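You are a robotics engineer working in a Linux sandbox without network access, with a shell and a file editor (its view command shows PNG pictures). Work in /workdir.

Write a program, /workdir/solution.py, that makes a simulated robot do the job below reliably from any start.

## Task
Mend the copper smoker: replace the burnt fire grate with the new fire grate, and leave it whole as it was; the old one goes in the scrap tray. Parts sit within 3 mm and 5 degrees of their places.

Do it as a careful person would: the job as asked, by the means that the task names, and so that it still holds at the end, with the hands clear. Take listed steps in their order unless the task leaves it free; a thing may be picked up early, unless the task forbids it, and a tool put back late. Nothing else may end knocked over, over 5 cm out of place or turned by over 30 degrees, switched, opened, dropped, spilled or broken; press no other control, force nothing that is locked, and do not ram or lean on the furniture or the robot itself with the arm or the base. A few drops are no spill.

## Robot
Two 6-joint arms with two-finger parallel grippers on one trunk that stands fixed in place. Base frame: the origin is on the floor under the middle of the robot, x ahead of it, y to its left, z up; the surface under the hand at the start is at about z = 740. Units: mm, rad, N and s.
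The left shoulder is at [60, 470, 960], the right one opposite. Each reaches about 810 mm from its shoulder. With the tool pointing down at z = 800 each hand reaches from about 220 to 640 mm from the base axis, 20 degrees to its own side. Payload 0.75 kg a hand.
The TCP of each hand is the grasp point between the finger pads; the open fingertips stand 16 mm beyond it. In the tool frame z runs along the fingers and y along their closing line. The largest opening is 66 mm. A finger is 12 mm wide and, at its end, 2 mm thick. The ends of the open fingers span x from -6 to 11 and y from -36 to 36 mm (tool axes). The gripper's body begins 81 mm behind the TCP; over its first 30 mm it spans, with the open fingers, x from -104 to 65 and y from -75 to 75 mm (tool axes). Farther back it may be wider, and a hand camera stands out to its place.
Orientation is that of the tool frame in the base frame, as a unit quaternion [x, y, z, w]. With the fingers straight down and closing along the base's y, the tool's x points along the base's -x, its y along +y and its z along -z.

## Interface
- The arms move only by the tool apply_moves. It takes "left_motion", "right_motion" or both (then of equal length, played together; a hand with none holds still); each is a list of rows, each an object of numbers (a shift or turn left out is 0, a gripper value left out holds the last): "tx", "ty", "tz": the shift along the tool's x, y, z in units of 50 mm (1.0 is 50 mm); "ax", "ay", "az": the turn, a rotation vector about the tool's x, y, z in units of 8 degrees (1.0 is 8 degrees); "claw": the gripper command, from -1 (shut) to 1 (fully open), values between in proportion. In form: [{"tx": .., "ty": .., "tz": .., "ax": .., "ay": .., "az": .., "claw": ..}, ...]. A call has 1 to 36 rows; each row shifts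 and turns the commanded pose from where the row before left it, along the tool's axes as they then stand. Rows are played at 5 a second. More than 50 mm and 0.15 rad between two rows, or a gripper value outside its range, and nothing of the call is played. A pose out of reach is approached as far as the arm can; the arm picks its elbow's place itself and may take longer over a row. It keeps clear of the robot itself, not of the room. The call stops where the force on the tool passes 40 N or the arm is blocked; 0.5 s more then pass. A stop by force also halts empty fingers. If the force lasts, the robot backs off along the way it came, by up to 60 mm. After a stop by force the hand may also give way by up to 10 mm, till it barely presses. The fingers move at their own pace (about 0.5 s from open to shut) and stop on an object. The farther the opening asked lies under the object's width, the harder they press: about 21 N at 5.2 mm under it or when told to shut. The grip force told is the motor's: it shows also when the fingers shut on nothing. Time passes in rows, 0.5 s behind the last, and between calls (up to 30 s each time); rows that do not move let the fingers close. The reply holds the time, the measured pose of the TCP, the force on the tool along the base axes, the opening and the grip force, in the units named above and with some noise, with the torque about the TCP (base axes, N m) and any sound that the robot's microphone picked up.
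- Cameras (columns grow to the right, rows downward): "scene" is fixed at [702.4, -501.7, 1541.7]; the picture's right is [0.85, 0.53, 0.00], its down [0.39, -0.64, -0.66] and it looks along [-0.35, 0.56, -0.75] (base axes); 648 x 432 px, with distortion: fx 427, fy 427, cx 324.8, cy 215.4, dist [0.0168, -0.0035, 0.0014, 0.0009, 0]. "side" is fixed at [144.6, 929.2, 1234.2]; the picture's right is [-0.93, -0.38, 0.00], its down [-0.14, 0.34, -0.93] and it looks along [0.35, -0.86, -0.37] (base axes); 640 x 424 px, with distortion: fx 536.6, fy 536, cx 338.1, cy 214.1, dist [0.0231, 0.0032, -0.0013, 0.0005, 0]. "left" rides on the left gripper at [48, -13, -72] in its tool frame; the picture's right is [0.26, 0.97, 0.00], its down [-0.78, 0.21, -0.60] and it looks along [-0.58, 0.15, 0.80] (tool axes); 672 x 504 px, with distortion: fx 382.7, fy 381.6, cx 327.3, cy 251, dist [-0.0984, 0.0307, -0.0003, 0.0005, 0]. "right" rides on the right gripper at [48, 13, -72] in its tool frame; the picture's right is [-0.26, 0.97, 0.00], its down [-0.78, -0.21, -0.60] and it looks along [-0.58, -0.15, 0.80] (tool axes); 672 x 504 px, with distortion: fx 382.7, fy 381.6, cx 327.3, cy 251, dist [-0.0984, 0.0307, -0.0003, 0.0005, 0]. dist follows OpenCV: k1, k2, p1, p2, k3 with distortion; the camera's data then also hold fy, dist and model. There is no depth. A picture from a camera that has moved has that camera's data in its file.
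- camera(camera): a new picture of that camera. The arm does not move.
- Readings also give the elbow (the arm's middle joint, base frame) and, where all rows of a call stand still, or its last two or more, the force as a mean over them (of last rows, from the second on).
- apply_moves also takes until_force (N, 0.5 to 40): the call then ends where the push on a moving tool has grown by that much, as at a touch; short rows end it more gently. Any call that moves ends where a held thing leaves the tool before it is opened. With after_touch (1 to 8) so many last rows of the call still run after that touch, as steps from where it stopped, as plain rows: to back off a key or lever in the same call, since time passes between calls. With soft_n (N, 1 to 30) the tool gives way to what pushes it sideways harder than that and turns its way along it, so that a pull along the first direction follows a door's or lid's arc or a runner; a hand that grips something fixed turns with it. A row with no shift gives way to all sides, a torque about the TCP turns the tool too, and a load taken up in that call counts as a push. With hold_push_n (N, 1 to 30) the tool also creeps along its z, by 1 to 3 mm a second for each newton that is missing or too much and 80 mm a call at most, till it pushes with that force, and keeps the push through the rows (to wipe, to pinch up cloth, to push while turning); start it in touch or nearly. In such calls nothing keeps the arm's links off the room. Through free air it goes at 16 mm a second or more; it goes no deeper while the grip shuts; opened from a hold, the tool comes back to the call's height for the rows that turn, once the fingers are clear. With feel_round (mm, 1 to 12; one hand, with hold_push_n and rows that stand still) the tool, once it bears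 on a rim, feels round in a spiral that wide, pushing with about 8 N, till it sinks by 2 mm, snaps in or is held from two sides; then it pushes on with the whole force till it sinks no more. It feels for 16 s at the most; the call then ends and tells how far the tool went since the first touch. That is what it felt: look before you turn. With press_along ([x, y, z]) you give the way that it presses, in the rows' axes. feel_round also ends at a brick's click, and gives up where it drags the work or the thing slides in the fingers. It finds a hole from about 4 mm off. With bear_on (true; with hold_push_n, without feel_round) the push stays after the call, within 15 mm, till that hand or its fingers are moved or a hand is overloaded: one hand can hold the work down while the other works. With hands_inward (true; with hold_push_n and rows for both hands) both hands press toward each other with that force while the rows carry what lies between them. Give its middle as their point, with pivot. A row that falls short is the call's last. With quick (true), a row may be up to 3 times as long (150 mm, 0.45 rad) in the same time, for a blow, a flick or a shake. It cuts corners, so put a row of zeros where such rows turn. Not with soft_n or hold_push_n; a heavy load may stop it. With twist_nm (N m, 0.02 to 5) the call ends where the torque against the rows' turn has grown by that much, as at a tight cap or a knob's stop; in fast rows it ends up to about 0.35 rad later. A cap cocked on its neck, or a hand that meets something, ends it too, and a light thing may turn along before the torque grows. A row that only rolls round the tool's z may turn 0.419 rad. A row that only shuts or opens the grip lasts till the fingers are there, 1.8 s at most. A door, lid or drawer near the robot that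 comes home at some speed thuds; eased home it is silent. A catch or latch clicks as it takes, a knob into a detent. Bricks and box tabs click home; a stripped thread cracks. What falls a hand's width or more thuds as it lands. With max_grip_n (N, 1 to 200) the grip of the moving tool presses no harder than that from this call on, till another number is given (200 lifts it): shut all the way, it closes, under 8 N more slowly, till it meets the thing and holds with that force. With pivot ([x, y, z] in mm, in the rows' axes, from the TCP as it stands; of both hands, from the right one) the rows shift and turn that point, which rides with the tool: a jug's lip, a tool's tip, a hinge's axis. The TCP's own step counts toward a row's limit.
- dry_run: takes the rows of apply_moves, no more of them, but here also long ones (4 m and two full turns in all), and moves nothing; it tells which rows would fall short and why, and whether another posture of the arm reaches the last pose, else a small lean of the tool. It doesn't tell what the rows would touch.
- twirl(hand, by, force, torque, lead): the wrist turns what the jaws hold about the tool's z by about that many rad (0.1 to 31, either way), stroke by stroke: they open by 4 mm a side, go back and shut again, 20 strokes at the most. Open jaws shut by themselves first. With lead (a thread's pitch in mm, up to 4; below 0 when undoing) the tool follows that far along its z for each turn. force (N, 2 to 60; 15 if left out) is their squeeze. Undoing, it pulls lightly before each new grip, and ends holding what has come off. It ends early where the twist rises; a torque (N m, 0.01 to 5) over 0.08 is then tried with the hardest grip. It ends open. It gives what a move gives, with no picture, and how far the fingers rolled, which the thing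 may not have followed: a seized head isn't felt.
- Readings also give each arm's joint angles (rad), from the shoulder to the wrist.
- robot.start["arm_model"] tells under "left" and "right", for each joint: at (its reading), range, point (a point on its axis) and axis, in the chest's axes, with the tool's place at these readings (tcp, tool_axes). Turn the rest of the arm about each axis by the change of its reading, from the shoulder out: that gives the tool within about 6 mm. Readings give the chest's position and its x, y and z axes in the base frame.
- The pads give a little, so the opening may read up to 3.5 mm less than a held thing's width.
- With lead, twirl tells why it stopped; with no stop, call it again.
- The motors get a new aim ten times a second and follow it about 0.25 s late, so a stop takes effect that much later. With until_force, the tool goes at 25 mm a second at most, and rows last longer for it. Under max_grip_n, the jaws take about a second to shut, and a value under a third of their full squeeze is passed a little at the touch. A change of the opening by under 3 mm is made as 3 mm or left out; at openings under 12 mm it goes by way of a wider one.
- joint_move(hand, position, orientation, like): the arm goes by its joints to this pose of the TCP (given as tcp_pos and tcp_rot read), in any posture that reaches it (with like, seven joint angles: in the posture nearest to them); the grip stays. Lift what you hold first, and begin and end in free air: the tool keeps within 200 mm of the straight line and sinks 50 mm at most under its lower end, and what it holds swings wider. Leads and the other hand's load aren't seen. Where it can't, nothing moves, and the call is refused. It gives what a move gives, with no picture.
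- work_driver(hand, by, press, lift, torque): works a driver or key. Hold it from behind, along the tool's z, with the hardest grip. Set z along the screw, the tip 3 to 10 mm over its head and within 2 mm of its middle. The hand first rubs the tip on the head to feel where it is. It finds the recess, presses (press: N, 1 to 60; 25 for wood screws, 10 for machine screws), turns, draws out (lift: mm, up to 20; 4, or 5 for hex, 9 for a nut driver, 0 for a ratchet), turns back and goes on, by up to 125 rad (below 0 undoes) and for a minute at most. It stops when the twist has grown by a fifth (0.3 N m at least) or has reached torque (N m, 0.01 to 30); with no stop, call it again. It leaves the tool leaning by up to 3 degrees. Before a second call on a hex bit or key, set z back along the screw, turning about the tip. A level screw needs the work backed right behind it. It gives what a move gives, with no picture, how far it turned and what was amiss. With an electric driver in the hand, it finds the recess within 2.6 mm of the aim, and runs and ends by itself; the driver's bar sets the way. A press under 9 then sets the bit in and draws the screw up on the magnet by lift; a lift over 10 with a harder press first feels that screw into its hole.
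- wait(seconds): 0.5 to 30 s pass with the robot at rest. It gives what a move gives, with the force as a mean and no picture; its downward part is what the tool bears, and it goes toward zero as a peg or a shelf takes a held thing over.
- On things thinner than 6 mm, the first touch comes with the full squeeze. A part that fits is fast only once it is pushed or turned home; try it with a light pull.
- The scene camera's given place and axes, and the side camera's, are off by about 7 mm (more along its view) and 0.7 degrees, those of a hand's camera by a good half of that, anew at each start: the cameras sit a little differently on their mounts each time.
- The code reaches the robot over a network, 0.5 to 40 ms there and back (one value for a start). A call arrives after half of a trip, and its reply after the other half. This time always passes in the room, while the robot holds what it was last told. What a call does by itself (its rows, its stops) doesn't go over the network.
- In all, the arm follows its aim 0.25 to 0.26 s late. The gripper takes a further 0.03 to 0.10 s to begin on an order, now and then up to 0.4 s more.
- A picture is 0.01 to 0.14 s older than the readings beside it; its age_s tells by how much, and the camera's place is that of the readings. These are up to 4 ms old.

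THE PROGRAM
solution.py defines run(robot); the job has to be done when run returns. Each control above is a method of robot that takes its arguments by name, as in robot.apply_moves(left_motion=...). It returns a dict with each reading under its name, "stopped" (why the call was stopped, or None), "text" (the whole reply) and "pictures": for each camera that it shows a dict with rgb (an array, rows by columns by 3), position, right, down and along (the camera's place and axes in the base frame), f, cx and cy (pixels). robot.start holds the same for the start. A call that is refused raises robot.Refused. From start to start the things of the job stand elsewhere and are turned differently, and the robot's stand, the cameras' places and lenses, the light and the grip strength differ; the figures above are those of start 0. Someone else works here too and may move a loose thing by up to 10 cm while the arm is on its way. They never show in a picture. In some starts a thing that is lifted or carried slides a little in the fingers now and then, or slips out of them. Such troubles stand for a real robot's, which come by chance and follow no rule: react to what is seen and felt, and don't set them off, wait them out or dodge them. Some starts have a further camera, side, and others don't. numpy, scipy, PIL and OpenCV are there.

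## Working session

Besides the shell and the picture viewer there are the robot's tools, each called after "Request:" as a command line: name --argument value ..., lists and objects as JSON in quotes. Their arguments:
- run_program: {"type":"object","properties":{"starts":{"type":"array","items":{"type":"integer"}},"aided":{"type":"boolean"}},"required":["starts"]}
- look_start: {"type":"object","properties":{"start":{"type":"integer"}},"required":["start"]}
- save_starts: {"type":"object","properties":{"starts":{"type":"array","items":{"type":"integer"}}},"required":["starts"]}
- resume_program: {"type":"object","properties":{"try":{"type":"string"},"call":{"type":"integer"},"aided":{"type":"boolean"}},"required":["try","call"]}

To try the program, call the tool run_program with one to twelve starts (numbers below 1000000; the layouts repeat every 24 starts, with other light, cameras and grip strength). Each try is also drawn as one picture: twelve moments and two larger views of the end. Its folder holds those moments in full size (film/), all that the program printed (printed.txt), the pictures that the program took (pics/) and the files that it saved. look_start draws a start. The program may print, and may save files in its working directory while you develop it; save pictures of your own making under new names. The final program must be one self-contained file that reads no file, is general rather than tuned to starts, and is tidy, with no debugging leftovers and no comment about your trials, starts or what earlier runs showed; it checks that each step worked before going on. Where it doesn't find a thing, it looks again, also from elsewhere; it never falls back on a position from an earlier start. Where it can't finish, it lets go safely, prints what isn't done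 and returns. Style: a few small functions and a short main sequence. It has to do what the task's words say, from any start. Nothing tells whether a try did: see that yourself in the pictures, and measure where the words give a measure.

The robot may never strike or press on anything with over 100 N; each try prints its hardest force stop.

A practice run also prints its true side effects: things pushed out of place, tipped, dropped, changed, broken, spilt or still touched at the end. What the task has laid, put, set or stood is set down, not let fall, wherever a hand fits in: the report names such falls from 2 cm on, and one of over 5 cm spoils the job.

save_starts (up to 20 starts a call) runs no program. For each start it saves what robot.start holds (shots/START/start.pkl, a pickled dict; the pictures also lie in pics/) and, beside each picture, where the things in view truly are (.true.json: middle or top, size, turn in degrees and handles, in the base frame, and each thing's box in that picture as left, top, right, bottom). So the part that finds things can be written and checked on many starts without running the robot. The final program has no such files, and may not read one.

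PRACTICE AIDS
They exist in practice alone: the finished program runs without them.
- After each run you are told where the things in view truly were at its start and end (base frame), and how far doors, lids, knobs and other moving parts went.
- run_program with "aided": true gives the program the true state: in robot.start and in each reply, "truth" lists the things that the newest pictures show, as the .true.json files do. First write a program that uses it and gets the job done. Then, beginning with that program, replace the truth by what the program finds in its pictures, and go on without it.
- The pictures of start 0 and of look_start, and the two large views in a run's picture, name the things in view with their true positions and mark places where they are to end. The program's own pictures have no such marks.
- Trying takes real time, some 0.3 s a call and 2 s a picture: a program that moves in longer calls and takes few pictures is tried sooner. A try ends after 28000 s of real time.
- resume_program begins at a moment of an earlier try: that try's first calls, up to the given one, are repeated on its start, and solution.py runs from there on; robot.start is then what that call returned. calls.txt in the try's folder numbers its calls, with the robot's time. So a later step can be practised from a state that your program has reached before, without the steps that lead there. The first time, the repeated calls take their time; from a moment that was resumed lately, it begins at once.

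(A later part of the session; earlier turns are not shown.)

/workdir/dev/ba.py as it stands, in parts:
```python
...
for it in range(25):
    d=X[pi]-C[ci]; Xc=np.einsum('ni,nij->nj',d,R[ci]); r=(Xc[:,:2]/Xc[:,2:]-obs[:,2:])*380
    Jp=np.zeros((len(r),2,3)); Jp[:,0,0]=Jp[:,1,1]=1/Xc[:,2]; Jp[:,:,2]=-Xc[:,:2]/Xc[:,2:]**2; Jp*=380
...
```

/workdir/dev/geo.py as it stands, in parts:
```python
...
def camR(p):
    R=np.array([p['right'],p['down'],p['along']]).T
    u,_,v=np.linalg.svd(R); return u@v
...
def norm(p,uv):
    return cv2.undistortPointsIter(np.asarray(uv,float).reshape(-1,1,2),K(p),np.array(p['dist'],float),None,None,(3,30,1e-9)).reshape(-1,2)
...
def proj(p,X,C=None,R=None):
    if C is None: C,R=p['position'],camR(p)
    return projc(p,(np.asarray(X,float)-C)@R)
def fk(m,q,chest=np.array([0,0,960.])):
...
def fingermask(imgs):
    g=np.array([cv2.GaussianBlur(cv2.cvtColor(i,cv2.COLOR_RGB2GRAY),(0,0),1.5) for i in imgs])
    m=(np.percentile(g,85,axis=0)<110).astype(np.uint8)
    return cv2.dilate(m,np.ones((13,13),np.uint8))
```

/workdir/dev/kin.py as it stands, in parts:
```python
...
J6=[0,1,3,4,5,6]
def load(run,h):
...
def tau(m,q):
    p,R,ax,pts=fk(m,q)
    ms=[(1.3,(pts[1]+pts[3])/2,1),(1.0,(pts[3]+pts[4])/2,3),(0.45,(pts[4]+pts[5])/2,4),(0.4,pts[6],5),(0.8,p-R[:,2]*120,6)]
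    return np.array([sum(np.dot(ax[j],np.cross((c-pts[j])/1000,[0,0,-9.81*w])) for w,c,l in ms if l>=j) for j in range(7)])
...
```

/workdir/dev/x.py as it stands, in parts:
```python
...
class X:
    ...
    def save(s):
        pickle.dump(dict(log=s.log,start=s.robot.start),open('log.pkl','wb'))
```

```bash
cd /workdir; export OMP_NUM_THREADS=1; cat > dev/kin2.py <<'E'
from kin import *
for run,h in [('runs/004_start4','right'),('runs/004_start0','left'),('runs/004_start0','right')]:
    L,C,R,m=load(run,h)
    Q=np.array([l['r'][h+'_joint angles'] for l in L]); T=np.array([tau(m,q) for q in Q])
    A=[fk(m,q) for q in Q]
    def model(x):
        out=[]
        G=Rot.from_rotvec(np.radians([x[16],x[17],x[0]])).as_matrix()
        for i,l in enumerate(L):
            dq=np.zeros(7); dq[J6]=x[4:10]
            p0,R0=A[i][:2]; p1,R1,_,_=fk(m,Q[i]+np.radians(dq))
            dR=R1@R0.T; pt=np.array(l['r'][h+'_tcp_pos']); Rc=camR(l['pic'])
            c=pt+p1-p0+dR@(l['pic']['position']-pt+R0@x[10:13]); Rc=dR@Rot.from_rotvec(R0@np.radians(x[13:16])).as_matrix()@Rc
            o=np.array([400,100,740])
            Ct=o+G@(C[i]-o)*(1+x[3]/100)+[x[1],x[2],0]
            out.append(np.r_[Ct-c,np.degrees(Rot.from_matrix(G@R[i]@Rc.T).as_rotvec())])
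        return np.array(out)
    sig=np.r_[2,20,20,3,[3]*6,[4]*3,[.5]*3,.3,.3]
    r=least_squares(lambda x:np.r_[(model(x)/[.5,.5,.5,.1,.1,.1]).ravel(),x/sig],np.zeros(18),loss='soft_l1')
    print(run,h,r.x)
    e=model(r.x)
    for i in range(len(L)):
        ax,pts=A[i][2:]; c=L[i]['pic']['position']
        J=np.array([np.r_[np.cross(ax[j],c-pts[j])/57.3,ax[j]] for j in J6]).T
        print(np.degrees(Q[i][J6]).round(0),e[i],np.linalg.solve(J,e[i]),T[i][[4,5]])
E
cd dev; ln -sfn ../runs runs; python3 kin2.py
```

```text
runs/004_start4 right [-0.22 -1.23 17.03  1.51 -0.54  1.21  0.24  2.39 -2.83  0.19  1.61  0.12  4.9   0.18  0.21  0.   -0.32  1.2 ]
[ 48.  11.  72.   0.  96. -28.] [-0.12  0.03  0.5   0.   -0.03  0.03] [ 0.03 -0.01 -0.08 -0.02  0.07 -0.01] [-0.    0.01]
[ 55.  35.  29.   1. 122.  -6.] [-0.09  0.02  0.42  0.05  0.05 -0.05] [-0.01  0.07 -0.22  0.09  0.14  0.08] [-0.01 -0.11]
[ 52.  46.  23.   0. 111.  43.] [-0.31 -0.41 -0.74 -0.02 -0.04 -0.07] [ 0.01 -0.71  1.51 -0.05 -0.81  0.05] [-0.01  0.01]
[ 37.  15.  67.   5.  97. -51.] [ 0.92 -0.15 -0.18  0.01 -0.05  0.1 ] [-0.07  0.11 -0.13 -0.02 -0.01 -0.18] [-0.09  0.01]
[ 68. -20. 111. -10.  87.  84.] [ 0.1  -0.43 -0.66 -0.04  0.17 -0.06] [-0.13 -0.03  0.16  0.15 -0.04 -0.07] [0.17 0.06]
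[ 69.  25.  56. -12.  91.  91.] [ 0.33  0.1   0.2   0.03  0.17 -0.14] [-0.07  0.07 -0.14  0.16  0.12  0.08] [0.22 0.16]
[ 76. -17. 118. -10.  77.  21.] [ 0.23 -0.86 -1.15  0.18  0.27  0.03] [-0.24 -0.15  0.35  0.31 -0.36 -0.27] [0.18 0.02]
[ 63.   8.  85. -12.  87.  10.] [ 0.03  0.58  0.67  0.04  0.16 -0.07] [-0.03  0.11 -0.28  0.17  0.2  -0.01] [ 0.21 -0.  ]
[ 67.   6.  81. -10.  91.  28.] [-0.75  0.98  0.01 -0.01 -0.01 -0.08] [ 0.16  0.12 -0.16 -0.02  0.08  0.22] [0.17 0.04]
[ 55. -18. 106.   2.  79.  78.] [-0.33 -2.05 -1.37  0.05 -0.03  0.11] [-0.21 -0.36  0.59  0.07 -0.27 -0.33] [-0.04  0.23]
[56. 27. 49. -8. 99. 69.] [-0.14  0.55 -0.7  -0.07 -0.02 -0.06] [ 0.07  0.09 -0.01 -0.07 -0.01  0.11] [0.14 0.1 ]
[ 58.  32.  36.   2. 125.  14.] [-0.07  0.7   0.03 -0.   -0.04 -0.  ] [ 0.06  0.23 -0.41 -0.02  0.16  0.06] [-0.03 -0.23]
[59. 27. 61.  3. 97. 28.] [-0.97 -1.08 -5.37 -1.07  0.57  0.04] [ 0.05  0.21  0.85 -0.06  0.14  0.01] [-0.06 -0.07]
[62. 20. 67. -3. 96. -1.] [0.33 0.69 0.41 0.04 0.05 0.02] [-0.01  0.17 -0.34  0.06  0.15 -0.03] [ 0.05 -0.05]
[ 57.  17.  74.  -5. 106.  36.] [ 0.55  1.07 -0.51 -0.01 -0.06  0.02] [ 0.04  0.25 -0.28 -0.05  0.01  0.01] [ 0.08 -0.3 ]
[ 35.  -4.  88.  -3.  97. -23.] [ 0.11 -0.24  0.33 -0.09 -0.11  0.01] [ 0.01 -0.02 -0.04 -0.14  0.03 -0.02] [ 0.05 -0.01]
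[ 47.  38.  30.   8. 111. -16.] [ 0.09 -0.26  0.52 -0.03 -0.07  0.01] [-0.01  0.03 -0.16 -0.08  0.12 -0.03] [-0.12  0.03]
[ 56.  39.  28.  -3. 114.  21.] [-0.65 -0.37 -0.83  0.07 -0.02 -0.14] [ 0.02 -0.75  1.55  0.04 -0.86  0.22] [ 0.04 -0.01]
[ 49.   2.  82. -13. 101. -22.] [-0.64  0.06  1.02 -0.    0.01 -0.09] [ 0.07 -0.04 -0.15  0.01  0.22  0.11] [ 0.22 -0.08]
[63. -2. 92. -3. 92. 41.] [ 0.4  -0.59 -0.54  0.14  0.07  0.05] [-0.14 -0.1   0.22  0.12 -0.23 -0.19] [ 0.06 -0.04]
[ 36. -14.  98.  -3.  96. -36.] [-0.76 -0.56  0.15 -0.09 -0.15  0.04] [ 0.08 -0.2   0.17 -0.16 -0.03  0.02] [ 0.05 -0.01]
[50.  9. 70. -7. 97.  9.] [-0.33  0.34  0.44 -0.06 -0.02 -0.06] [ 0.08  0.04 -0.14 -0.07  0.14  0.11] [0.12 0.08]
[60. 17. 66. -3. 98. 60.] [0.18 0.14 0.03 0.04 0.   0.01] [-0.02  0.03 -0.05  0.02 -0.02 -0.03] [ 0.05 -0.02]
[ 60.  21.  64.   9. 110.  22.] [ 1.78  1.24  0.75 -0.    0.12  0.09] [-0.12  0.52 -0.91  0.08  0.48 -0.13] [-0.16 -0.25]
[60. 27. 55. -3. 99. 21.] [ 0.46  0.43 -0.85  0.06  0.03 -0.02] [-0.04  0.1  -0.01  0.05 -0.13 -0.  ] [ 0.05 -0.03]
[ 52.  -6.  92.  -7. 107.  -2.] [-0.28  0.21  0.13 -0.02 -0.06  0.02] [ 0.09 -0.01 -0.02 -0.05  0.02  0.07] [ 0.11 -0.23]
[ 61.  -0.  94.  -3.  87. -16.] [ 0.27 -0.02 -0.29  0.1   0.15  0.01] [-0.1   0.02  0.03  0.18 -0.06 -0.12] [ 0.05 -0.01]
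[ 54.  20.  61.  -3. 102.  66.] [-0.11 -0.45  0.02 -0.06 -0.03  0.03] [-0.   -0.08  0.11 -0.07 -0.   -0.05] [ 0.05 -0.04]
[ 50.  -9.  99.   7. 102.   5.] [-0.31  0.38  0.11 -0.07 -0.04  0.06] [ 0.13  0.03 -0.06 -0.06  0.04  0.08] [-0.13 -0.19]
[ 63.   2.  83.  -3.  96. -15.] [ 0.78 -0.84  1.02  0.13  0.27  0.03] [-0.27 -0.06 -0.13  0.29  0.17 -0.28] [ 0.06 -0.02]
[ 58.  21.  54.   5. 116.  60.] [ 0.05  0.07 -0.43 -0.02 -0.09  0.1 ] [ 0.03  0.01  0.05 -0.11 -0.08 -0.11] [-0.08 -0.2 ]
runs/004_start0 left [  0.93 -21.09   1.56   0.41   0.18   0.81   0.76   1.21   1.1    2.34   3.96  -3.2    3.76   0.16  -0.02  -0.02   1.11  -0.1 ]
[55. 28. 58. -0. 94.  1.] [ 0.42 -0.26 -0.25 -0.15  0.19 -0.08] [-0.08  0.11 -0.12  0.25  0.   -0.13] [0.01 0.  ]
[ 40.  29.  45. -12. 107. -36.] [-0.58 -0.82  0.32 -0.02  0.03  0.12] [ 0.1   0.09 -0.21  0.03  0.17  0.2 ] [ 0.19 -0.02]
[ 43.  -4. 103.  -0.  82. -29.] [ 0.12 -0.52 -0.53 -0.01  0.11  0.09] [ 0.01  0.13 -0.04  0.09 -0.02  0.08] [ 0.01 -0.02]
[ 42.   6.  82.  -4. 104. -22.] [-0.31 -0.1  -0.18 -0.03  0.02  0.04] [ 0.02 -0.03  0.08  0.05 -0.04  0.07] [ 0.06 -0.23]
[45.  3. 85. -0. 93. 52.] [-0.96 -1.37 -1.99  0.15 -0.18  0.13] [ 0.32  0.02  0.32 -0.22 -0.36  0.45] [ 0.   -0.03]
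[ 34.   3.  81.  -4. 100. -18.] [-0.33  0.24  0.49  0.02  0.    0.03] [-0.   -0.07 -0.01 -0.01  0.09  0.03] [ 0.07 -0.06]
[ 51.  30.  43.  -1. 107.  -8.] [-0.   -0.77  0.69 -0.06  0.22  0.04] [-0.    0.33 -0.68  0.22  0.44  0.1 ] [0.01 0.  ]
[45. 12. 71.  2. 95.  2.] [-0.91 -0.19 -0.35 -0.01 -0.03 -0.03] [ 0.11 -0.13  0.24 -0.02 -0.14  0.08] [-0.04  0.04]
[43. 10. 81. -0. 90. -4.] [ 0.25 -0.64 -0.15  0.01  0.08  0.06] [ 0.02  0.15 -0.16  0.05  0.08  0.08] [ 0.   -0.02]
[ 32. -10. 116.   4.  67. -44.] [ 0.58 -0.23 -1.16  0.07 -0.01  0.05] [-0.    0.19  0.04 -0.06 -0.2   0.06] [-0.06  0.12]
[41.  1. 90. 14. 94. 11.] [ 0.43  0.99  0.2  -0.05  0.06 -0.17] [-0.16 -0.03  0.01  0.05  0.11 -0.31] [-0.25 -0.1 ]
[56.  5. 86.  0. 81. 19.] [-0.01 -0.36  0.57 -0.12  0.28  0.02] [-0.07  0.08 -0.18  0.31  0.16 -0.06] [-0.01  0.15]
[ 41.  20.  59.  13. 103.  17.] [-0.01  0.57  0.32  0.03 -0.06 -0.21] [-0.02 -0.04 -0.01 -0.06  0.08 -0.22] [-0.22 -0.02]
[ 36.  16.  66.   3.  91. -23.] [ 0.19  0.25 -0.11  0.01 -0.01 -0.04] [-0.04 -0.    0.02 -0.   -0.02 -0.08] [-0.06  0.11]
[ 37.  -6.  96.   5.  80. -10.] [-0.68  0.44 -0.04  0.   -0.03 -0.01] [ 0.02 -0.16  0.18 -0.02 -0.04  0.  ] [-0.08  0.18]
[ 39.  -1.  91.   3.  82. -33.] [-0.45  0.23 -0.22 -0.03 -0.02 -0.04] [ 0.02 -0.11  0.17  0.02 -0.09 -0.03] [-0.05  0.14]
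[ 34.  16.  68.  -2. 107.  -6.] [ 0.45 -0.33  0.5   0.06 -0.01  0.03] [ 0.01  0.15 -0.3  -0.05  0.19  0.03] [ 0.04 -0.19]
[ 45.  31.  40.   2. 101. -43.] [-0.34 -0.08  0.61 -0.04  0.14 -0.04] [ 0.    0.06 -0.24  0.14  0.24  0.02] [-0.03  0.14]
[ 44.  21.  59.  -1.  88. -50.] [-0.03  0.41 -0.15 -0.12  0.15 -0.04] [-0.09 -0.07  0.12  0.21 -0.03 -0.09] [0.01 0.22]
[ 34. -12. 105.   3.  81. -11.] [-0.42  0.48  0.4   0.03  0.02  0.01] [-0.03 -0.11  0.03 -0.01  0.11 -0.01] [-0.06  0.12]
[ 40.  18.  64.   4. 111.  17.] [-0.15  0.01  0.13  0.04 -0.05 -0.07] [ 0.04 -0.02 -0.01 -0.08  0.02 -0.05] [-0.07 -0.23]
[ 42. -12. 118.   3.  67. -17.] [ 0.48 -0.14 -0.07 -0.01  0.23  0.05] [-0.13  0.17 -0.13  0.19  0.13 -0.13] [-0.04  0.13]
[ 23.  -0. 104.  12.  76. -53.] [ 0.48 -0.09 -0.06  0.16 -0.15 -0.01] [ 0.06  0.06 -0.07 -0.21 -0.08  0.09] [-0.2   0.01]
[ 25.  -8. 106.   5.  75.  -6.] [-0.34  0.55 -0.47  0.18 -0.18  0.04] [ 0.03 -0.13  0.2  -0.25 -0.16  0.09] [-0.09  0.12]
[ 27.  -1. 103.  10.  89.   3.] [ 0.34 -0.73 -1.17  0.19 -0.24  0.07] [ 0.16  0.1   0.05 -0.23 -0.32  0.23] [-0.18 -0.2 ]
[ 30.  -2.  99.   4.  77. -26.] [ 0.36 -0.12 -0.17  0.1  -0.03  0.04] [ 0.02  0.08 -0.06 -0.11 -0.    0.07] [-0.08  0.1 ]
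[ 30.  -9. 106.   6.  72.   3.] [-0.65  0.37 -0.27  0.1  -0.1  -0.02] [ 0.06 -0.15  0.19 -0.15 -0.08  0.05] [-0.11  0.19]
[ 29.  -2. 103.   5.  71. -24.] [ 0.5  -0.08 -0.13  0.11 -0.06  0.02] [ 0.02  0.09 -0.09 -0.13 -0.01  0.06] [-0.08  0.13]
[53. 10. 80.  1. 83. 55.] [ 0.5  -0.24  0.91 -0.06  0.36  0.03] [-0.13  0.17 -0.35  0.33  0.35 -0.1 ] [-0.02  0.13]
[ 19.   1. 103.  16.  70. -10.] [ 0.74  0.99 -0.31  0.2  -0.18 -0.12] [-0.09  0.04 -0.04 -0.23 -0.07 -0.18] [-0.26  0.1 ]
[41. -1. 91.  3. 83.  6.] [-0.35 -0.02  0.33  0.01  0.07  0.02] [ 0.02 -0.02 -0.03  0.03  0.11  0.04] [-0.05  0.13]
[ 49.  -1.  90.   2.  81. -25.] [-0.08  0.25  0.19 -0.11  0.19 -0.02] [-0.1  -0.03 -0.    0.23  0.08 -0.12] [-0.03  0.18]
[39. 20. 71.  3. 81.  7.] [ 0.69  0.27 -0.23 -0.02  0.01 -0.06] [-0.08  0.08 -0.08  0.04  0.   -0.15] [-0.05  0.15]
[ 31.   3.  87.   4.  78. -54.] [-0.35  0.75 -0.45  0.   -0.08 -0.11] [-0.05 -0.17  0.3  -0.01 -0.18 -0.18] [-0.06  0.22]
runs/004_start0 right [ 0.23  3.31 -8.14  1.65  1.2   1.12 -0.05 -3.18  0.21  2.51  5.92  0.23 -0.05  0.03  0.06  0.06  1.15  0.2 ]
[ 48.  12.  71.   0.  96. -28.] [ 0.14  0.24 -0.19 -0.03 -0.08  0.06] [ 0.04  0.03 -0.01 -0.08 -0.06 -0.03] [-0.    0.01]
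[ 55.  34.  32.   1. 120.  -6.] [-0.54 -0.11 -0.03  0.05 -0.01  0.01] [ 0.04 -0.24  0.42  0.03 -0.23  0.04] [-0.01 -0.12]
[ 52.  47.  21.   0. 112.  43.] [-0.6   0.21 -2.17  0.01 -0.33 -0.13] [ 0.12 -1.6   3.49 -0.29 -2.1   0.13] [-0.    0.01]
[ 37.  15.  67.   5.  97. -51.] [ 0.06  0.17  0.12 -0.16 -0.24  0.04] [ 0.1  -0.01  0.   -0.28 -0.09  0.02] [-0.08  0.01]
[ 68.  25.  56. -12.  90.  91.] [ 0.4   1.4  -0.9  -0.03  0.13 -0.32] [ 0.01  0.35 -0.4   0.06  0.18  0.31] [0.22 0.16]
[ 75. -17. 119. -10.  77.  19.] [-1.7  -0.46  0.01 -0.03  0.29 -0.14] [ 0.18 -0.12  0.12  0.28  0.15  0.24] [0.18 0.02]
[ 62.   7.  86. -12.  87.   9.] [-0.53  0.39 -0.26  0.08  0.11 -0.12] [ 0.04  0.02  0.02  0.13 -0.03  0.16] [0.22 0.01]
[ 66.   6.  81. -10.  91.  27.] [-0.19  0.    0.74  0.06  0.23 -0.12] [-0.07  0.01 -0.13  0.24  0.18  0.04] [0.17 0.04]
[ 54. -18. 106.   2.  79.  77.] [-0.65 -3.01 -1.01 -0.17 -0.13  0.04] [-0.18 -0.5   0.59 -0.16 -0.02 -0.23] [-0.04  0.23]
[56. 27. 49. -8. 98. 69.] [-3.05 -0.83 -1.54  0.03 -0.46 -0.07] [ 0.35 -1.02  1.95 -0.39 -1.16  0.5 ] [0.15 0.11]
[ 58.  32.  37.   2. 125.  13.] [0.38 0.12 0.54 0.01 0.04 0.06] [-0.03  0.23 -0.5   0.02  0.29 -0.08] [-0.02 -0.24]
[59. 26. 61.  2. 95. 30.] [ 1.44  1.05  0.14 -0.04  0.11  0.05] [-0.1   0.46 -0.75  0.07  0.38 -0.13] [-0.04 -0.02]
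[63. 20. 67. -4. 95.  2.] [0.94 0.45 0.08 0.08 0.23 0.03] [-0.14  0.2  -0.32  0.23  0.13 -0.17] [ 0.07 -0.04]
[ 57.  17.  75.  -5. 105.  39.] [ 2.52  1.1   0.79 -0.04  0.14  0.  ] [-0.22  0.52 -0.89  0.02  0.46 -0.27] [ 0.08 -0.28]
[ 36.  -6.  90.  -3.  95. -19.] [-0.82 -0.17  0.18 -0.16 -0.34 -0.03] [ 0.18 -0.21  0.18 -0.33 -0.14  0.19] [0.06 0.01]
[ 47.  33.  39.   6. 105. -15.] [-0.34  0.44 -0.05 -0.04 -0.2   0.06] [ 0.11 -0.05  0.06 -0.19 -0.13 -0.02] [-0.11  0.05]
[ 56.  37.  31.  -4. 112.  23.] [-0.3   0.2  -0.99  0.07 -0.08 -0.03] [ 0.04 -0.32  0.77 -0.01 -0.55  0.1 ] [0.06 0.  ]
[ 50.   1.  84. -13. 100. -19.] [-0.25  0.16 -0.48  0.04 -0.05 -0.15] [ 0.03 -0.02  0.11  0.   -0.1   0.2 ] [ 0.24 -0.07]
[65. -2. 92. -4. 91. 45.] [ 0.78 -1.9  -0.09  0.1   0.14  0.04] [-0.31 -0.27  0.35  0.16 -0.13 -0.34] [ 0.07 -0.03]
[ 39. -16. 100.  -3.  95. -32.] [-1.3  -1.31 -0.34 -0.13 -0.29  0.02] [ 0.09 -0.41  0.44 -0.29 -0.17  0.06] [0.06 0.01]
[50.  8. 73. -8. 95. 11.] [-0.92  0.51  0.02  0.   -0.17 -0.11] [ 0.19 -0.09  0.11 -0.15 -0.08  0.28] [0.13 0.09]
[61. 16. 67. -4. 97. 62.] [ 0.56  0.41  0.81 -0.03  0.06 -0.04] [-0.05  0.18 -0.42  0.04  0.29 -0.02] [ 0.07 -0.  ]
[ 60.  21.  65.   9. 108.  24.] [ 1.73  1.55  0.82 -0.22  0.09  0.23] [-0.05  0.67 -1.15 -0.06  0.75 -0.17] [-0.16 -0.23]
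[61. 27. 56. -4. 98. 23.] [ 0.8  -0.16 -0.86  0.11  0.02  0.06] [-0.11 -0.01  0.17  0.07 -0.26 -0.14] [ 0.07 -0.01]
[ 53.  -6.  93.  -7. 105.   1.] [ 0.87 -1.14  0.29  0.05  0.02  0.01] [-0.26 -0.08  0.03 -0.01 -0.   -0.28] [ 0.12 -0.22]
[ 61.  -0.  94.  -4.  85. -13.] [ 0.11 -0.44  0.09  0.05  0.19  0.  ] [-0.12 -0.04  0.04  0.19  0.05 -0.14] [0.08 0.01]
[ 54.  22.  57.  -3. 103.  71.] [-2.28 -2.52 -2.51  0.14 -0.49  0.01] [ 0.13 -1.22  2.35 -0.3  -1.53  0.15] [ 0.06 -0.02]
[ 52.  -9.  98.   8. 100.  13.] [ 1.14 -1.33  0.55 -0.09 -0.    0.2 ] [-0.25 -0.01 -0.08 -0.12  0.23 -0.43] [-0.14 -0.16]
[64.  4. 80. -4. 97. -9.] [ 0.02 -0.58  0.54  0.11  0.25  0.04] [-0.13 -0.09  0.01  0.27  0.08 -0.14] [ 0.07 -0.01]
[ 58.  23.  50.   6. 117.  65.] [ 0.41  0.25  0.07 -0.2  -0.12  0.16] [ 0.04  0.25 -0.45 -0.23  0.32 -0.17] [-0.09 -0.18]
```

```bash
cd /workdir
cat > dev/a_kin.py <<'E'
import cv2
import numpy as np
from scipy.spatial.transform import Rotation

TABLE = 740.0
UP = np.array([0.0, 0.0, 1.0])
JOINTS = [0, 1, 3, 4, 5, 6]


# ---------------------------------------------------------------- geometry

def turn(vector):
    return Rotation.from_rotvec(vector).as_matrix()


def turn_of(matrix):
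    return Rotation.from_matrix(matrix).as_rotvec()


def unit(v):
    return v / (np.linalg.norm(v, axis=-1, keepdims=True) + 1e-12)


def frame(position, axes=np.eye(3)):
    """A 4x4 pose; the axes are made exactly orthonormal."""
    u, _, v = np.linalg.svd(np.asarray(axes, float))
    pose = np.eye(4)
    pose[:3, :3], pose[:3, 3] = u @ v, position
    return pose


def carry(pose, points):
    return np.asarray(points, float) @ pose[:3, :3].T + pose[:3, 3]


def shifted(pose, shift):
    return frame(pose[:3, 3] + shift, pose[:3, :3])


def nudged(pose, step):
    """The pose shifted by step[:3] and turned about its own origin by step[3:], in base axes."""
    return frame(pose[:3, 3] + step[:3], turn(step[3:]) @ pose[:3, :3])


def gap(a, b):
    """The step that takes pose b to pose a."""
    return np.r_[a[:3, 3] - b[:3, 3], turn_of(a[:3, :3] @ b[:3, :3].T)]


def hand_axes(heading, lean=0.0):
    """Tool axes: fingers down, leaning toward the heading, and closing level across it."""
    return turn(UP * heading) @ turn([0, -lean, 0]) @ np.diag([-1.0, 1.0, -1.0])


class Chain:
    """The nominal kinematics of one arm."""

    def __init__(self, model, chest):
        self.at = np.array(model["at"])[JOINTS]
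        self.range = np.array(model["range"])[JOINTS]
        self.points = carry(chest, np.array(model["point"])[JOINTS])
        self.axes = unit(np.array(model["axis"])[JOINTS]) @ chest[:3, :3].T
        self.tool = chest @ frame(model["tcp"], np.transpose(model["tool_axes"]))
        self.shoulder = self.points[1]

    def forward(self, q):
        """The tool's pose and its Jacobian at these joint angles."""
        pose, points, axes = np.eye(4), [], []
        for point, axis, spin in zip(self.points, self.axes, turn(self.axes * (q - self.at)[:, None])):
            points.append(carry(pose, point))
            axes.append(pose[:3, :3] @ axis)
            link = np.eye(4)
            link[:3, :3], link[:3, 3] = spin, point - spin @ point
            pose = pose @ link
        pose = pose @ self.tool
        return pose, np.c_[np.cross(axes, pose[:3, 3] - np.array(points)), axes].T

    def inverse(self, pose, q):
        """The joint angles near q that give this pose, or None."""
        for _ in range(40):
            now, jacobian = self.forward(q)
            miss = gap(pose, now)
            if np.abs(miss[:3]).max() < 0.01 and np.abs(miss[3:]).max() < 1e-4:
                return q
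            step = np.linalg.lstsq(jacobian, miss, rcond=None)[0]
            q = q + step * min(1, 0.4 / np.abs(step).max())
        return None
E
cat > dev/b_cal.py <<'E'
from a_kin import *


class Build:
    """How an arm truly is: joint offsets, sag under its weight and the camera's seat."""
    SPREAD = np.r_[np.radians([1, 1.5, 1.5, 3, 3, 3]), [4] * 3, np.radians([0.4] * 3), np.radians([1, 1]), 2]

    def __init__(self, chain, mount):
        self.chain, self.nominal_mount, self.error = chain, mount, np.zeros(len(self.SPREAD))

    def offsets(self, q, error):
        jacobian = self.chain.forward(q)[1]
        levers = jacobian[2, 1:3] / 500
        return error[:6] + np.r_[0, error[12:14] * levers, 0, 0, 0]

    def tool(self, q, error=None):
        error = self.error if error is None else error
        return shifted(self.chain.forward(q + self.offsets(q, error))[0], UP * error[14])

    def mount(self, error=None):
        return nudged(self.nominal_mount, (self.error if error is None else error)[6:12])

    def camera(self, q, error=None):
        return self.tool(q, error) @ self.mount(error)

    def camera_slopes(self, q):
        here = self.camera(q)
        return np.transpose([gap(self.camera(q, self.error + d), here) / d.sum()
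                             for d in np.diag(self.SPREAD * 1e-3)])


class View:
    """A picture with its lens and the pose of its camera."""

    def __init__(self, picture, build=None, q=None):
        self.rgb, self.build, self.q = picture["rgb"], build, q
        self.lens = np.array([[picture["f"], 0, picture["cx"]], [0, picture.get("fy", picture["f"]), picture["cy"]], [0, 0, 1]])
        self.dist = np.array(picture.get("dist", np.zeros(5)), float)
        self.pose = build.camera(q) if build else camera_pose(picture)

    def flat(self, pixels):
        """Pixels as undistorted directions (x, y, 1) in the camera's axes."""
        xy = cv2.undistortPointsIter(np.array(pixels, float).reshape(-1, 1, 2), self.lens, self.dist, None, None, (3, 20, 1e-8))
        return np.c_[xy[:, 0], np.ones(len(xy))]

    def rays(self, pixels):
        return unit(self.flat(pixels)) @ self.pose[:3, :3].T

    def pixels(self, points):
        local = (points - self.pose[:3, 3]) @ self.pose[:3, :3]
        x, y = np.moveaxis(np.clip(local[..., :2] / np.maximum(local[..., 2:], 1e-3), -2, 2), -1, 0)
        k1, k2, p1, p2, k3 = self.dist
        r = x * x + y * y
        gain = 1 + r * (k1 + r * (k2 + r * k3))
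        return np.stack([x * gain + 2 * p1 * x * y + p2 * (r + 2 * x * x),
                         y * gain + 2 * p2 * x * y + p1 * (r + 2 * y * y)], -1) * self.lens[[0, 1], [0, 1]] + self.lens[:2, 2]


def camera_pose(picture):
    return frame(picture["position"], np.transpose([picture["right"], picture["down"], picture["along"]]))


def features(view, mask):
    grey = cv2.cvtColor(view.rgb, cv2.COLOR_RGB2GRAY)
    keys, codes = cv2.SIFT_create(1200, contrastThreshold=0.012, edgeThreshold=12).detectAndCompute(grey, mask)
    return view.flat(np.array([k.pt for k in keys]) - 0.25), np.sqrt(codes / codes.sum(1, keepdims=True))


def matches(a, b):
    """Index pairs of the features that two views share."""
    likeness = a.codes @ b.codes.T
    best = likeness.argmax(1)
    second, first = np.sqrt(np.maximum(2 - 2 * np.partition(likeness, -2, axis=1)[:, -2:], 0)).T
    i = np.flatnonzero((first < 0.75 * second) & (likeness.argmax(0)[best] == np.arange(len(best))))
    if len(i) < 12:
        return []
    keep = cv2.findEssentialMat(a.spots[i, :2], b.spots[best[i], :2], np.eye(3), cv2.USAC_FAST, 0.999, 0.002)[1]
    return [] if keep is None or keep.sum() < 12 else [(k, best[k]) for k in i[keep[:, 0] > 0]]


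def landmarks(views):
    """Points seen in several views: their places, and for each sighting the view, point and direction."""
    from scipy.sparse import coo_matrix
    from scipy.sparse.csgraph import connected_components
    first = np.cumsum([0] + [len(v.spots) for v in views])
    links = np.array([(first[i] + m, first[j] + n) for i in range(len(views)) for j in range(i)
                      for m, n in matches(views[i], views[j])])
    label = connected_components(coo_matrix((np.ones(len(links)), links.T), (first[-1],) * 2), directed=False)[1]
    seen_by = np.repeat(np.arange(len(views)), np.diff(first))
    spots = np.vstack([v.spots for v in views])
    poses = np.array([v.pose for v in views])
    rays = unit(np.einsum("nij,nj->ni", poses[seen_by, :3, :3], spots))
    places, sightings = [], []
    for track in np.flatnonzero(np.bincount(label) >= 3):
        k = np.flatnonzero(label == track)
        eyes = poses[seen_by[k], :3, 3]
        across = np.eye(3) - rays[k, :, None] * rays[k, None, :]
        if len(set(seen_by[k])) < len(k) or np.linalg.eigvalsh(across.mean(0))[0] < 0.003:
            continue
        place = np.linalg.solve(across.sum(0), np.einsum("nij,nj->i", across, eyes))
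        if place[2] > TABLE - 80 and (unit(place - eyes) * rays[k]).sum(1).min() > np.cos(0.12):
            sightings += [(seen_by[n], len(places), *spots[n, :2]) for n in k]
            places.append(place)
    sightings = np.array(sightings)
    return np.array(places), sightings[:, 0].astype(int), sightings[:, 1].astype(int), sightings[:, 2:]


def on_table(places):
    """Which landmarks lie in the most crowded level plane near the table's height."""
    near = np.flatnonzero(np.abs(places[:, 2] - TABLE) < 30)
    a, b, c = places[np.random.default_rng(0).choice(near, (3, 2000))]
    normals = unit(np.cross(b - a, c - a))
    inside = np.abs(normals @ places.T - (normals * a).sum(1)[:, None]) < 1.5
    return inside[np.argmax(inside.sum(1) * (np.abs(normals[:, 2]) > 0.998))]


def calibrate(views, builds, verbose=False):
    """Bundle adjustment of the arms' errors on the landmarks; returns the landmarks and the typical miss."""
    places, by, of, seen = landmarks(views)
    n, size = len(views), len(Build.SPREAD)
    play = np.zeros((n, 6))
    spread = np.r_[np.tile(Build.SPREAD, len(builds)), np.tile([0.4] * 3 + [0.001] * 3, n)]
    level = np.zeros(len(places), bool)
    for sweep in range(24):
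        if sweep in (0, 3, 8):
            chain = np.zeros((6 * n, len(spread)))
            chain[:, size * len(builds):] = np.eye(6 * n)
            for i, view in enumerate(views):
                k = builds.index(view.build) * size
                chain[6 * i:6 * i + 6, k:k + size] = view.build.camera_slopes(view.q)
        if sweep in (10, 15, 20):
            level = on_table(places)
        poses = np.array([nudged(v.build.camera(v.q), p) for v, p in zip(views, play)])
        reach, axes = places[of] - poses[by, :3, 3], poses[by, :3, :3]
        local = np.einsum("ni,nij->nj", reach, axes)
        miss = (local[:, :2] / local[:, 2:] - seen) * 380
        weight = 1 / np.sqrt(1 + (miss ** 2).sum(1) / max(0.4, 12 * 0.65 ** sweep) ** 2) / 0.4
        slope = np.concatenate([np.tile(np.eye(2), (len(of), 1, 1)), -local[:, :2, None] / local[:, 2:, None]], 2)
        d_place = slope @ axes.transpose(0, 2, 1) * (380 * weight / local[:, 2])[:, None, None]
        d_pose = np.zeros((len(of), 2, n, 6))
        d_pose[np.arange(len(of)), :, by] = np.concatenate([-d_place, np.cross(d_place, reach[:, None])], 2)
        d_pose, error = d_pose.reshape(len(of), 2, -1), miss * weight[:, None]
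        own, mixed, pull = np.tile(np.eye(3) * 1e-5, (len(places), 1, 1)), np.zeros((len(places), 3, 6 * n)), np.zeros_like(places)
        np.add.at(own, of, d_place.transpose(0, 2, 1) @ d_place)
        np.add.at(mixed, of, d_place.transpose(0, 2, 1) @ d_pose)
        np.add.at(pull, of, np.einsum("nij,ni->nj", d_place, error))
        own[level, 2, 2] += 2
        pull[level, 2] += 2 * (places[level, 2] - TABLE)
        follow, drift = np.linalg.solve(own, mixed), np.linalg.solve(own, pull[..., None])[..., 0]
        d_pose, mixed = d_pose.reshape(-1, 6 * n), mixed.reshape(-1, 6 * n)
        stiffness = d_pose.T @ d_pose - mixed.T @ follow.reshape(-1, 6 * n)
        force = d_pose.T @ error.ravel() - mixed.T @ drift.ravel()
        state = np.r_[np.concatenate([b.error for b in builds]), play.ravel()]
        step = -np.linalg.solve(chain.T @ stiffness @ chain + np.diag(spread ** -2.0), chain.T @ force + state / spread ** 2)
        for k, build in enumerate(builds):
            build.error = build.error + step[k * size:(k + 1) * size]
        play += step[size * len(builds):].reshape(n, 6)
        places -= drift + follow @ (chain @ step)
    for view, p in zip(views, play):
        view.pose = nudged(view.build.camera(view.q), p)
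    if verbose:
        print('pts', len(places), 'level', level.sum(), 'miss', np.median(np.linalg.norm(miss, axis=1)), 'play', play[:, :3].std(0), np.degrees(play[:, 3:].std(0)), np.bincount(by))
        calibrate.play=play
    return places, np.median(np.linalg.norm(miss, axis=1))
E
cat > dev/t_cal.py <<'E'
import sys,time,pickle
from b_cal import *
from geo import fingermask
np.set_printoptions(suppress=True,linewidth=200,precision=2)
def setup(start):
    chest=frame(start['chest position'],np.transpose(start['chest axes']))
    B={}
    for h in('left','right'):
        ch=Chain(start['arm_model'][h],chest)
        tool=frame(start[h+'_tcp_pos'],Rotation.from_quat(start[h+'_tcp_rot']).as_matrix())
        B[h]=Build(ch,np.linalg.inv(tool)@camera_pose(start['pictures'][h]))
    return B
def mkview(l,B):
    h=l['cam']; b=B[h]
    tool=camera_pose(l['pic'])@np.linalg.inv(b.nominal_mount)
    q=b.chain.inverse(tool,np.array(l['r'][h+'_joint angles'])[JOINTS])
    return View(l['pic'],b,q)
def show(b):
    e=b.error; return f"dq {np.degrees(e[:6])} cam {e[6:9]} {np.degrees(e[9:12])} sag {np.degrees(e[12:14])} z {e[14]:.1f}"
if __name__=='__main__':
  for run in sys.argv[1:]:
    D=pickle.load(open(run+'/log.pkl','rb'))
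    B=setup(D['start'])
    V={}
    for h in B:
        L=[l for l in D['log'] if l['cam']==h and l['r'].get(h+'_mean force') is not None]
        mask=1-fingermask([l['pic']['rgb'] for l in L])
        V[h]=[mkview(l,B) for l in L]
        for v in V[h]: v.spots,v.codes=features(v,mask)
    ref=None
    for sel in (slice(0,30),slice(0,10),slice(10,20),slice(20,30)):
        for b in B.values(): b.error*=0
        vs=V['left'][sel]+V['right'][sel]
        for v in vs: v.pose=v.build.camera(v.q)
        t=time.time(); calibrate(vs,list(B.values()),True); print('time',time.time()-t)
        for h in B: print(h,show(B[h]))
        T={h:[B[h].tool(B[h].chain.inverse(frame(p,hand_axes(-.7*s,ln)),B[h].chain.at)) for p in ([400,130*s,1000],[400,130*s,870],[350,300*s,780]) for ln in (0,.4)] for h,s in(('left',1),('right',-1))}
        if ref is None: ref=T
        else:
            for h in B:
                g=np.array([gap(a,b) for a,b in zip(T[h],ref[h])]); g[:,3:]*=57.3
                print('   diff',h,g.mean(0),g.std(0))
E
cd dev; OMP_NUM_THREADS=2 python3 t_cal.py runs/004_start4 runs/004_start0
```

```text
pts 1591 level 277 miss 0.3191003603580469 play [0.31 0.47 0.53] [0.1  0.08 0.03] [122 149 159 157 122 166 132 187 181 139 173 172 201 164 218 150 204 108 110 152 149  84 152 191 143 174 193 177 165 120 174 182  94 134  71  96  91 157 168 106  90 128 126 158  85 166 158 119 127
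 110  50 162 142 111 133 138  95 143  86 127]
time 54.90152955055237
left dq [-1.18 -0.09 -0.07  3.08 -1.83 -0.03] cam [-4.09  6.06  3.91] [ 0.07 -0.14 -0.04] sag [0.01 0.29] z -3.4
right dq [-0.76 -0.18  0.09  2.32 -2.17  0.18] cam [ 1.73 -0.06  2.75] [0.25 0.04 0.01] sag [-0.26  0.2 ] z 1.2
pts 518 level 137 miss 0.20382308995577686 play [0.36 0.31 0.21] [0.03 0.03 0.03] [141  89  77 108  96  79 152 158 151  57 156 151  86 104  51  83  61 131 122  75]
time 7.088341951370239
left dq [-1.42  0.1   0.16  2.88 -2.49 -0.07] cam [-2.72  6.09  8.83] [ 0.06 -0.16 -0.04] sag [-0.01 -0.31] z -10.9
right dq [-0.88  0.03  0.55  2.33 -2.8  -0.04] cam [ 1.57 -0.23  8.5 ] [0.29 0.09 0.  ] sag [0.06 0.18] z -9.0
   diff left [  0.46   2.88 -11.54   0.32  -0.01   0.16] [1.25 0.9  1.06 0.2  0.05 0.08]
   diff right [  0.01  -1.42 -11.6    0.01  -0.18   0.03] [0.82 1.04 0.19 0.28 0.04 0.09]
pts 532 level 146 miss 0.2451053174051424 play [0.49 0.72 0.74] [0.13 0.12 0.05] [135 129 145 132 126 108 108 127 126  79  80 118  96 123  36 108 123 105  97  64]
time 5.7840118408203125
left dq [-1.42  0.34  0.36  2.92 -2.45 -0.26] cam [-4.11  6.08  5.4 ] [-0.04 -0.17 -0.04] sag [-0.15 -0.07] z -9.6
right dq [-1.01  0.2   0.06  2.57 -3.17  0.06] cam [ 2.56 -1.99  6.03] [0.06 0.17 0.02] sag [-0.38 -0.88] z -5.3
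   diff left [ -0.47   3.37 -13.41   0.61   0.34   0.  ] [1.92 1.17 1.58 0.18 0.05 0.07]
   diff right [  0.48  -1.85 -12.51  -0.08   0.15  -0.34] [0.91 1.79 1.66 0.36 0.15 0.19]
pts 420 level 89 miss 0.21109950545743494 play [0.22 0.13 0.16] [0.03 0.04 0.04] [ 87  45  73 119  77  66 120  76 111  83  31  76 102  89  80 111 103  97  58  93]
time 4.221555709838867
left dq [ 0.49  1.2  -0.    2.98 -2.64 -0.11] cam [-4.11  5.99  5.39] [ 0.03  0.06 -0.04] sag [ 0.16 -0.15] z -4.1
right dq [-1.46  0.4   0.36  2.22 -2.9   0.08] cam [ 1.   -0.66  5.05] [0.16 0.15 0.01] sag [-0.37 -0.22] z -6.8
   diff left [ -8.95  -8.55 -10.67   0.63   0.46  -1.72] [1.37 2.38 1.67 0.23 0.08 0.09]
   diff right [  2.41  -5.38 -15.27  -0.48   0.29  -0.61] [2.34 1.26 1.53 0.22 0.04 0.09]
pts 1437 level 222 miss 0.2715942355798191 play [0.19 0.19 0.19] [0.03 0.02 0.04] [ 90 206  88 143 186 237 147 172 134  94 111  88 132 196 158 179 246  90 112 168 166  77  90 213  89 166 212 158 153 143 148 170 109  95  39 116  76 154 151  67 107 133 133 163  92 123 164 152 112
  89  48 106 163  97  87 165  90 114  48  54]
time 46.98655080795288
left dq [-0.99  0.17  0.18  1.42  1.57  2.31] cam [ 3.6  -2.62  2.96] [ 0.17 -0.12 -0.03] sag [ 0.19 -0.23] z -14.1
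right dq [ 1.27  0.58 -0.9  -2.87  0.81  2.6 ] cam [ 4.26 -0.15 -2.3 ] [-0.08  0.01  0.06] sag [ 0.17 -0.33] z -15.2
pts 453 level 60 miss 0.20762462239392343 play [0.23 0.22 0.12] [0.04 0.02 0.03] [ 72 146  55  71 152 141 119 121 100  46 108 137  44  81  23  90  66 122  99  46]
time 5.586382627487183
left dq [-1.24  0.19  0.32  1.39  1.17  2.22] cam [ 3.53 -2.49  7.98] [ 0.19 -0.14 -0.03] sag [ 0.26 -0.58] z -8.0
right dq [ 1.28  0.95 -1.04 -2.93  0.3   2.63] cam [3.32 0.33 2.75] [-0.    0.11  0.05] sag [ 0.18 -0.96] z -5.1
   diff left [ 0.78  2.01  4.9   0.03 -0.09  0.17] [0.59 0.51 0.36 0.15 0.03 0.05]
   diff right [ 0.1  -0.12  6.58 -0.13  0.02  0.01] [0.44 0.82 0.85 0.15 0.05 0.07]
pts 462 level 86 miss 0.2030269009006604 play [0.21 0.19 0.2 ] [0.04 0.03 0.05] [ 90  54 103 163 101 144 170  53  65 115  65 113 111 122  48  67  98 117  63  40]
time 5.240466117858887
left dq [-1.04  0.57  0.22  1.33  1.12  2.35] cam [ 4.29 -3.13  4.22] [ 0.06 -0.13 -0.02] sag [ 0.07 -0.5 ] z -4.8
right dq [ 1.03  1.02 -1.33 -2.69  0.64  2.34] cam [ 6.07 -0.31  3.72] [-0.13 -0.13  0.06] sag [ 0.4  -0.82] z -6.5
   diff left [0.07 0.82 4.74 0.28 0.17 0.08] [0.85 0.85 0.96 0.12 0.03 0.05]
   diff right [ 1.91 -0.36  7.69  0.1   0.   -0.08] [0.14 0.32 0.15 0.1  0.07 0.08]
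pts 417 level 28 miss 0.2078242706363181 play [0.14 0.16 0.15] [0.02 0.01 0.03] [130  64  70 175  69 110 183 124 174 170  26  47  75  52  44 118  49  73  16  20]
time 4.482303857803345
left dq [-1.03 -0.12  0.41  1.49  1.62  2.49] cam [ 2.98 -2.82  0.31] [ 0.18  0.01 -0.03] sag [ 0.09 -0.07] z 1.8
right dq [ 1.38  0.7  -1.18 -2.87  1.08  2.61] cam [ 2.88  0.27 -5.04] [-0.04  0.14  0.05] sag [ 0.19 -0.23] z 1.2
   diff left [-0.49  0.54 16.71 -0.08  0.05  0.25] [0.11 0.11 0.1  0.04 0.02 0.02]
   diff right [ 0.18  1.27 17.15  0.02  0.02  0.09] [0.44 0.37 0.27 0.09 0.01 0.04]
```

```bash
cd /workdir; cat > dev/fing0.py <<'E'
from geo import *
from PIL import Image
out=[]
for s in (4,7):
  d=pickle.load(open(f'../shots/{s}/start.pkl','rb'))
  for h in('left','right'):
    p=d['pictures'][h]; im=p['rgb']
    tp=np.array(d[h+'_tcp_pos']); R=Rot.from_quat(d[h+'_tcp_rot']).as_matrix()
    print(h,(p['position']-tp)@R, p['f'],p['cx'],p['cy'],im.shape,p['dist'])
    g=(255*(im/255.)**0.55).astype(np.uint8)
    g=cv2.resize(g,None,fx=1.5,fy=1.5,interpolation=cv2.INTER_CUBIC)
    for x in(-6,0,6,11):
        for y in(-33,33):
            for z in (16,0):
                uv=(proj(p,tp+R@[x,y,z])+.5)*1.5-.5
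                cv2.circle(g,tuple(int(round(a)) for a in uv),2,(255,0,0) if z else (0,0,255),-1)
    out.append(cv2.resize(g,(1008,756)))
Image.fromarray(np.vstack([np.hstack(out[:2]),np.hstack(out[2:])])).save('../v/a.png')
E
cd dev; python3 fing0.py
```

```text
left [ 48.41129579 -12.26025526 -72.58534688] 382.7 327.3 251.0 (504, 672, 3) [-0.0984  0.0307 -0.0003  0.0005  0.    ]
right [ 48.7528499   12.7283355  -72.26955861] 382.7 327.3 251.0 (504, 672, 3) [-0.0984  0.0307 -0.0003  0.0005  0.    ]
left [ 48.81149798 -12.75985366 -72.78594507] 382.7 327.3 251.0 (504, 672, 3) [-0.0984  0.0307 -0.0003  0.0005  0.    ]
right [ 48.10938705  12.18158259 -72.38954292] 382.7 327.3 251.0 (504, 672, 3) [-0.0984  0.0307 -0.0003  0.0005  0.    ]
```

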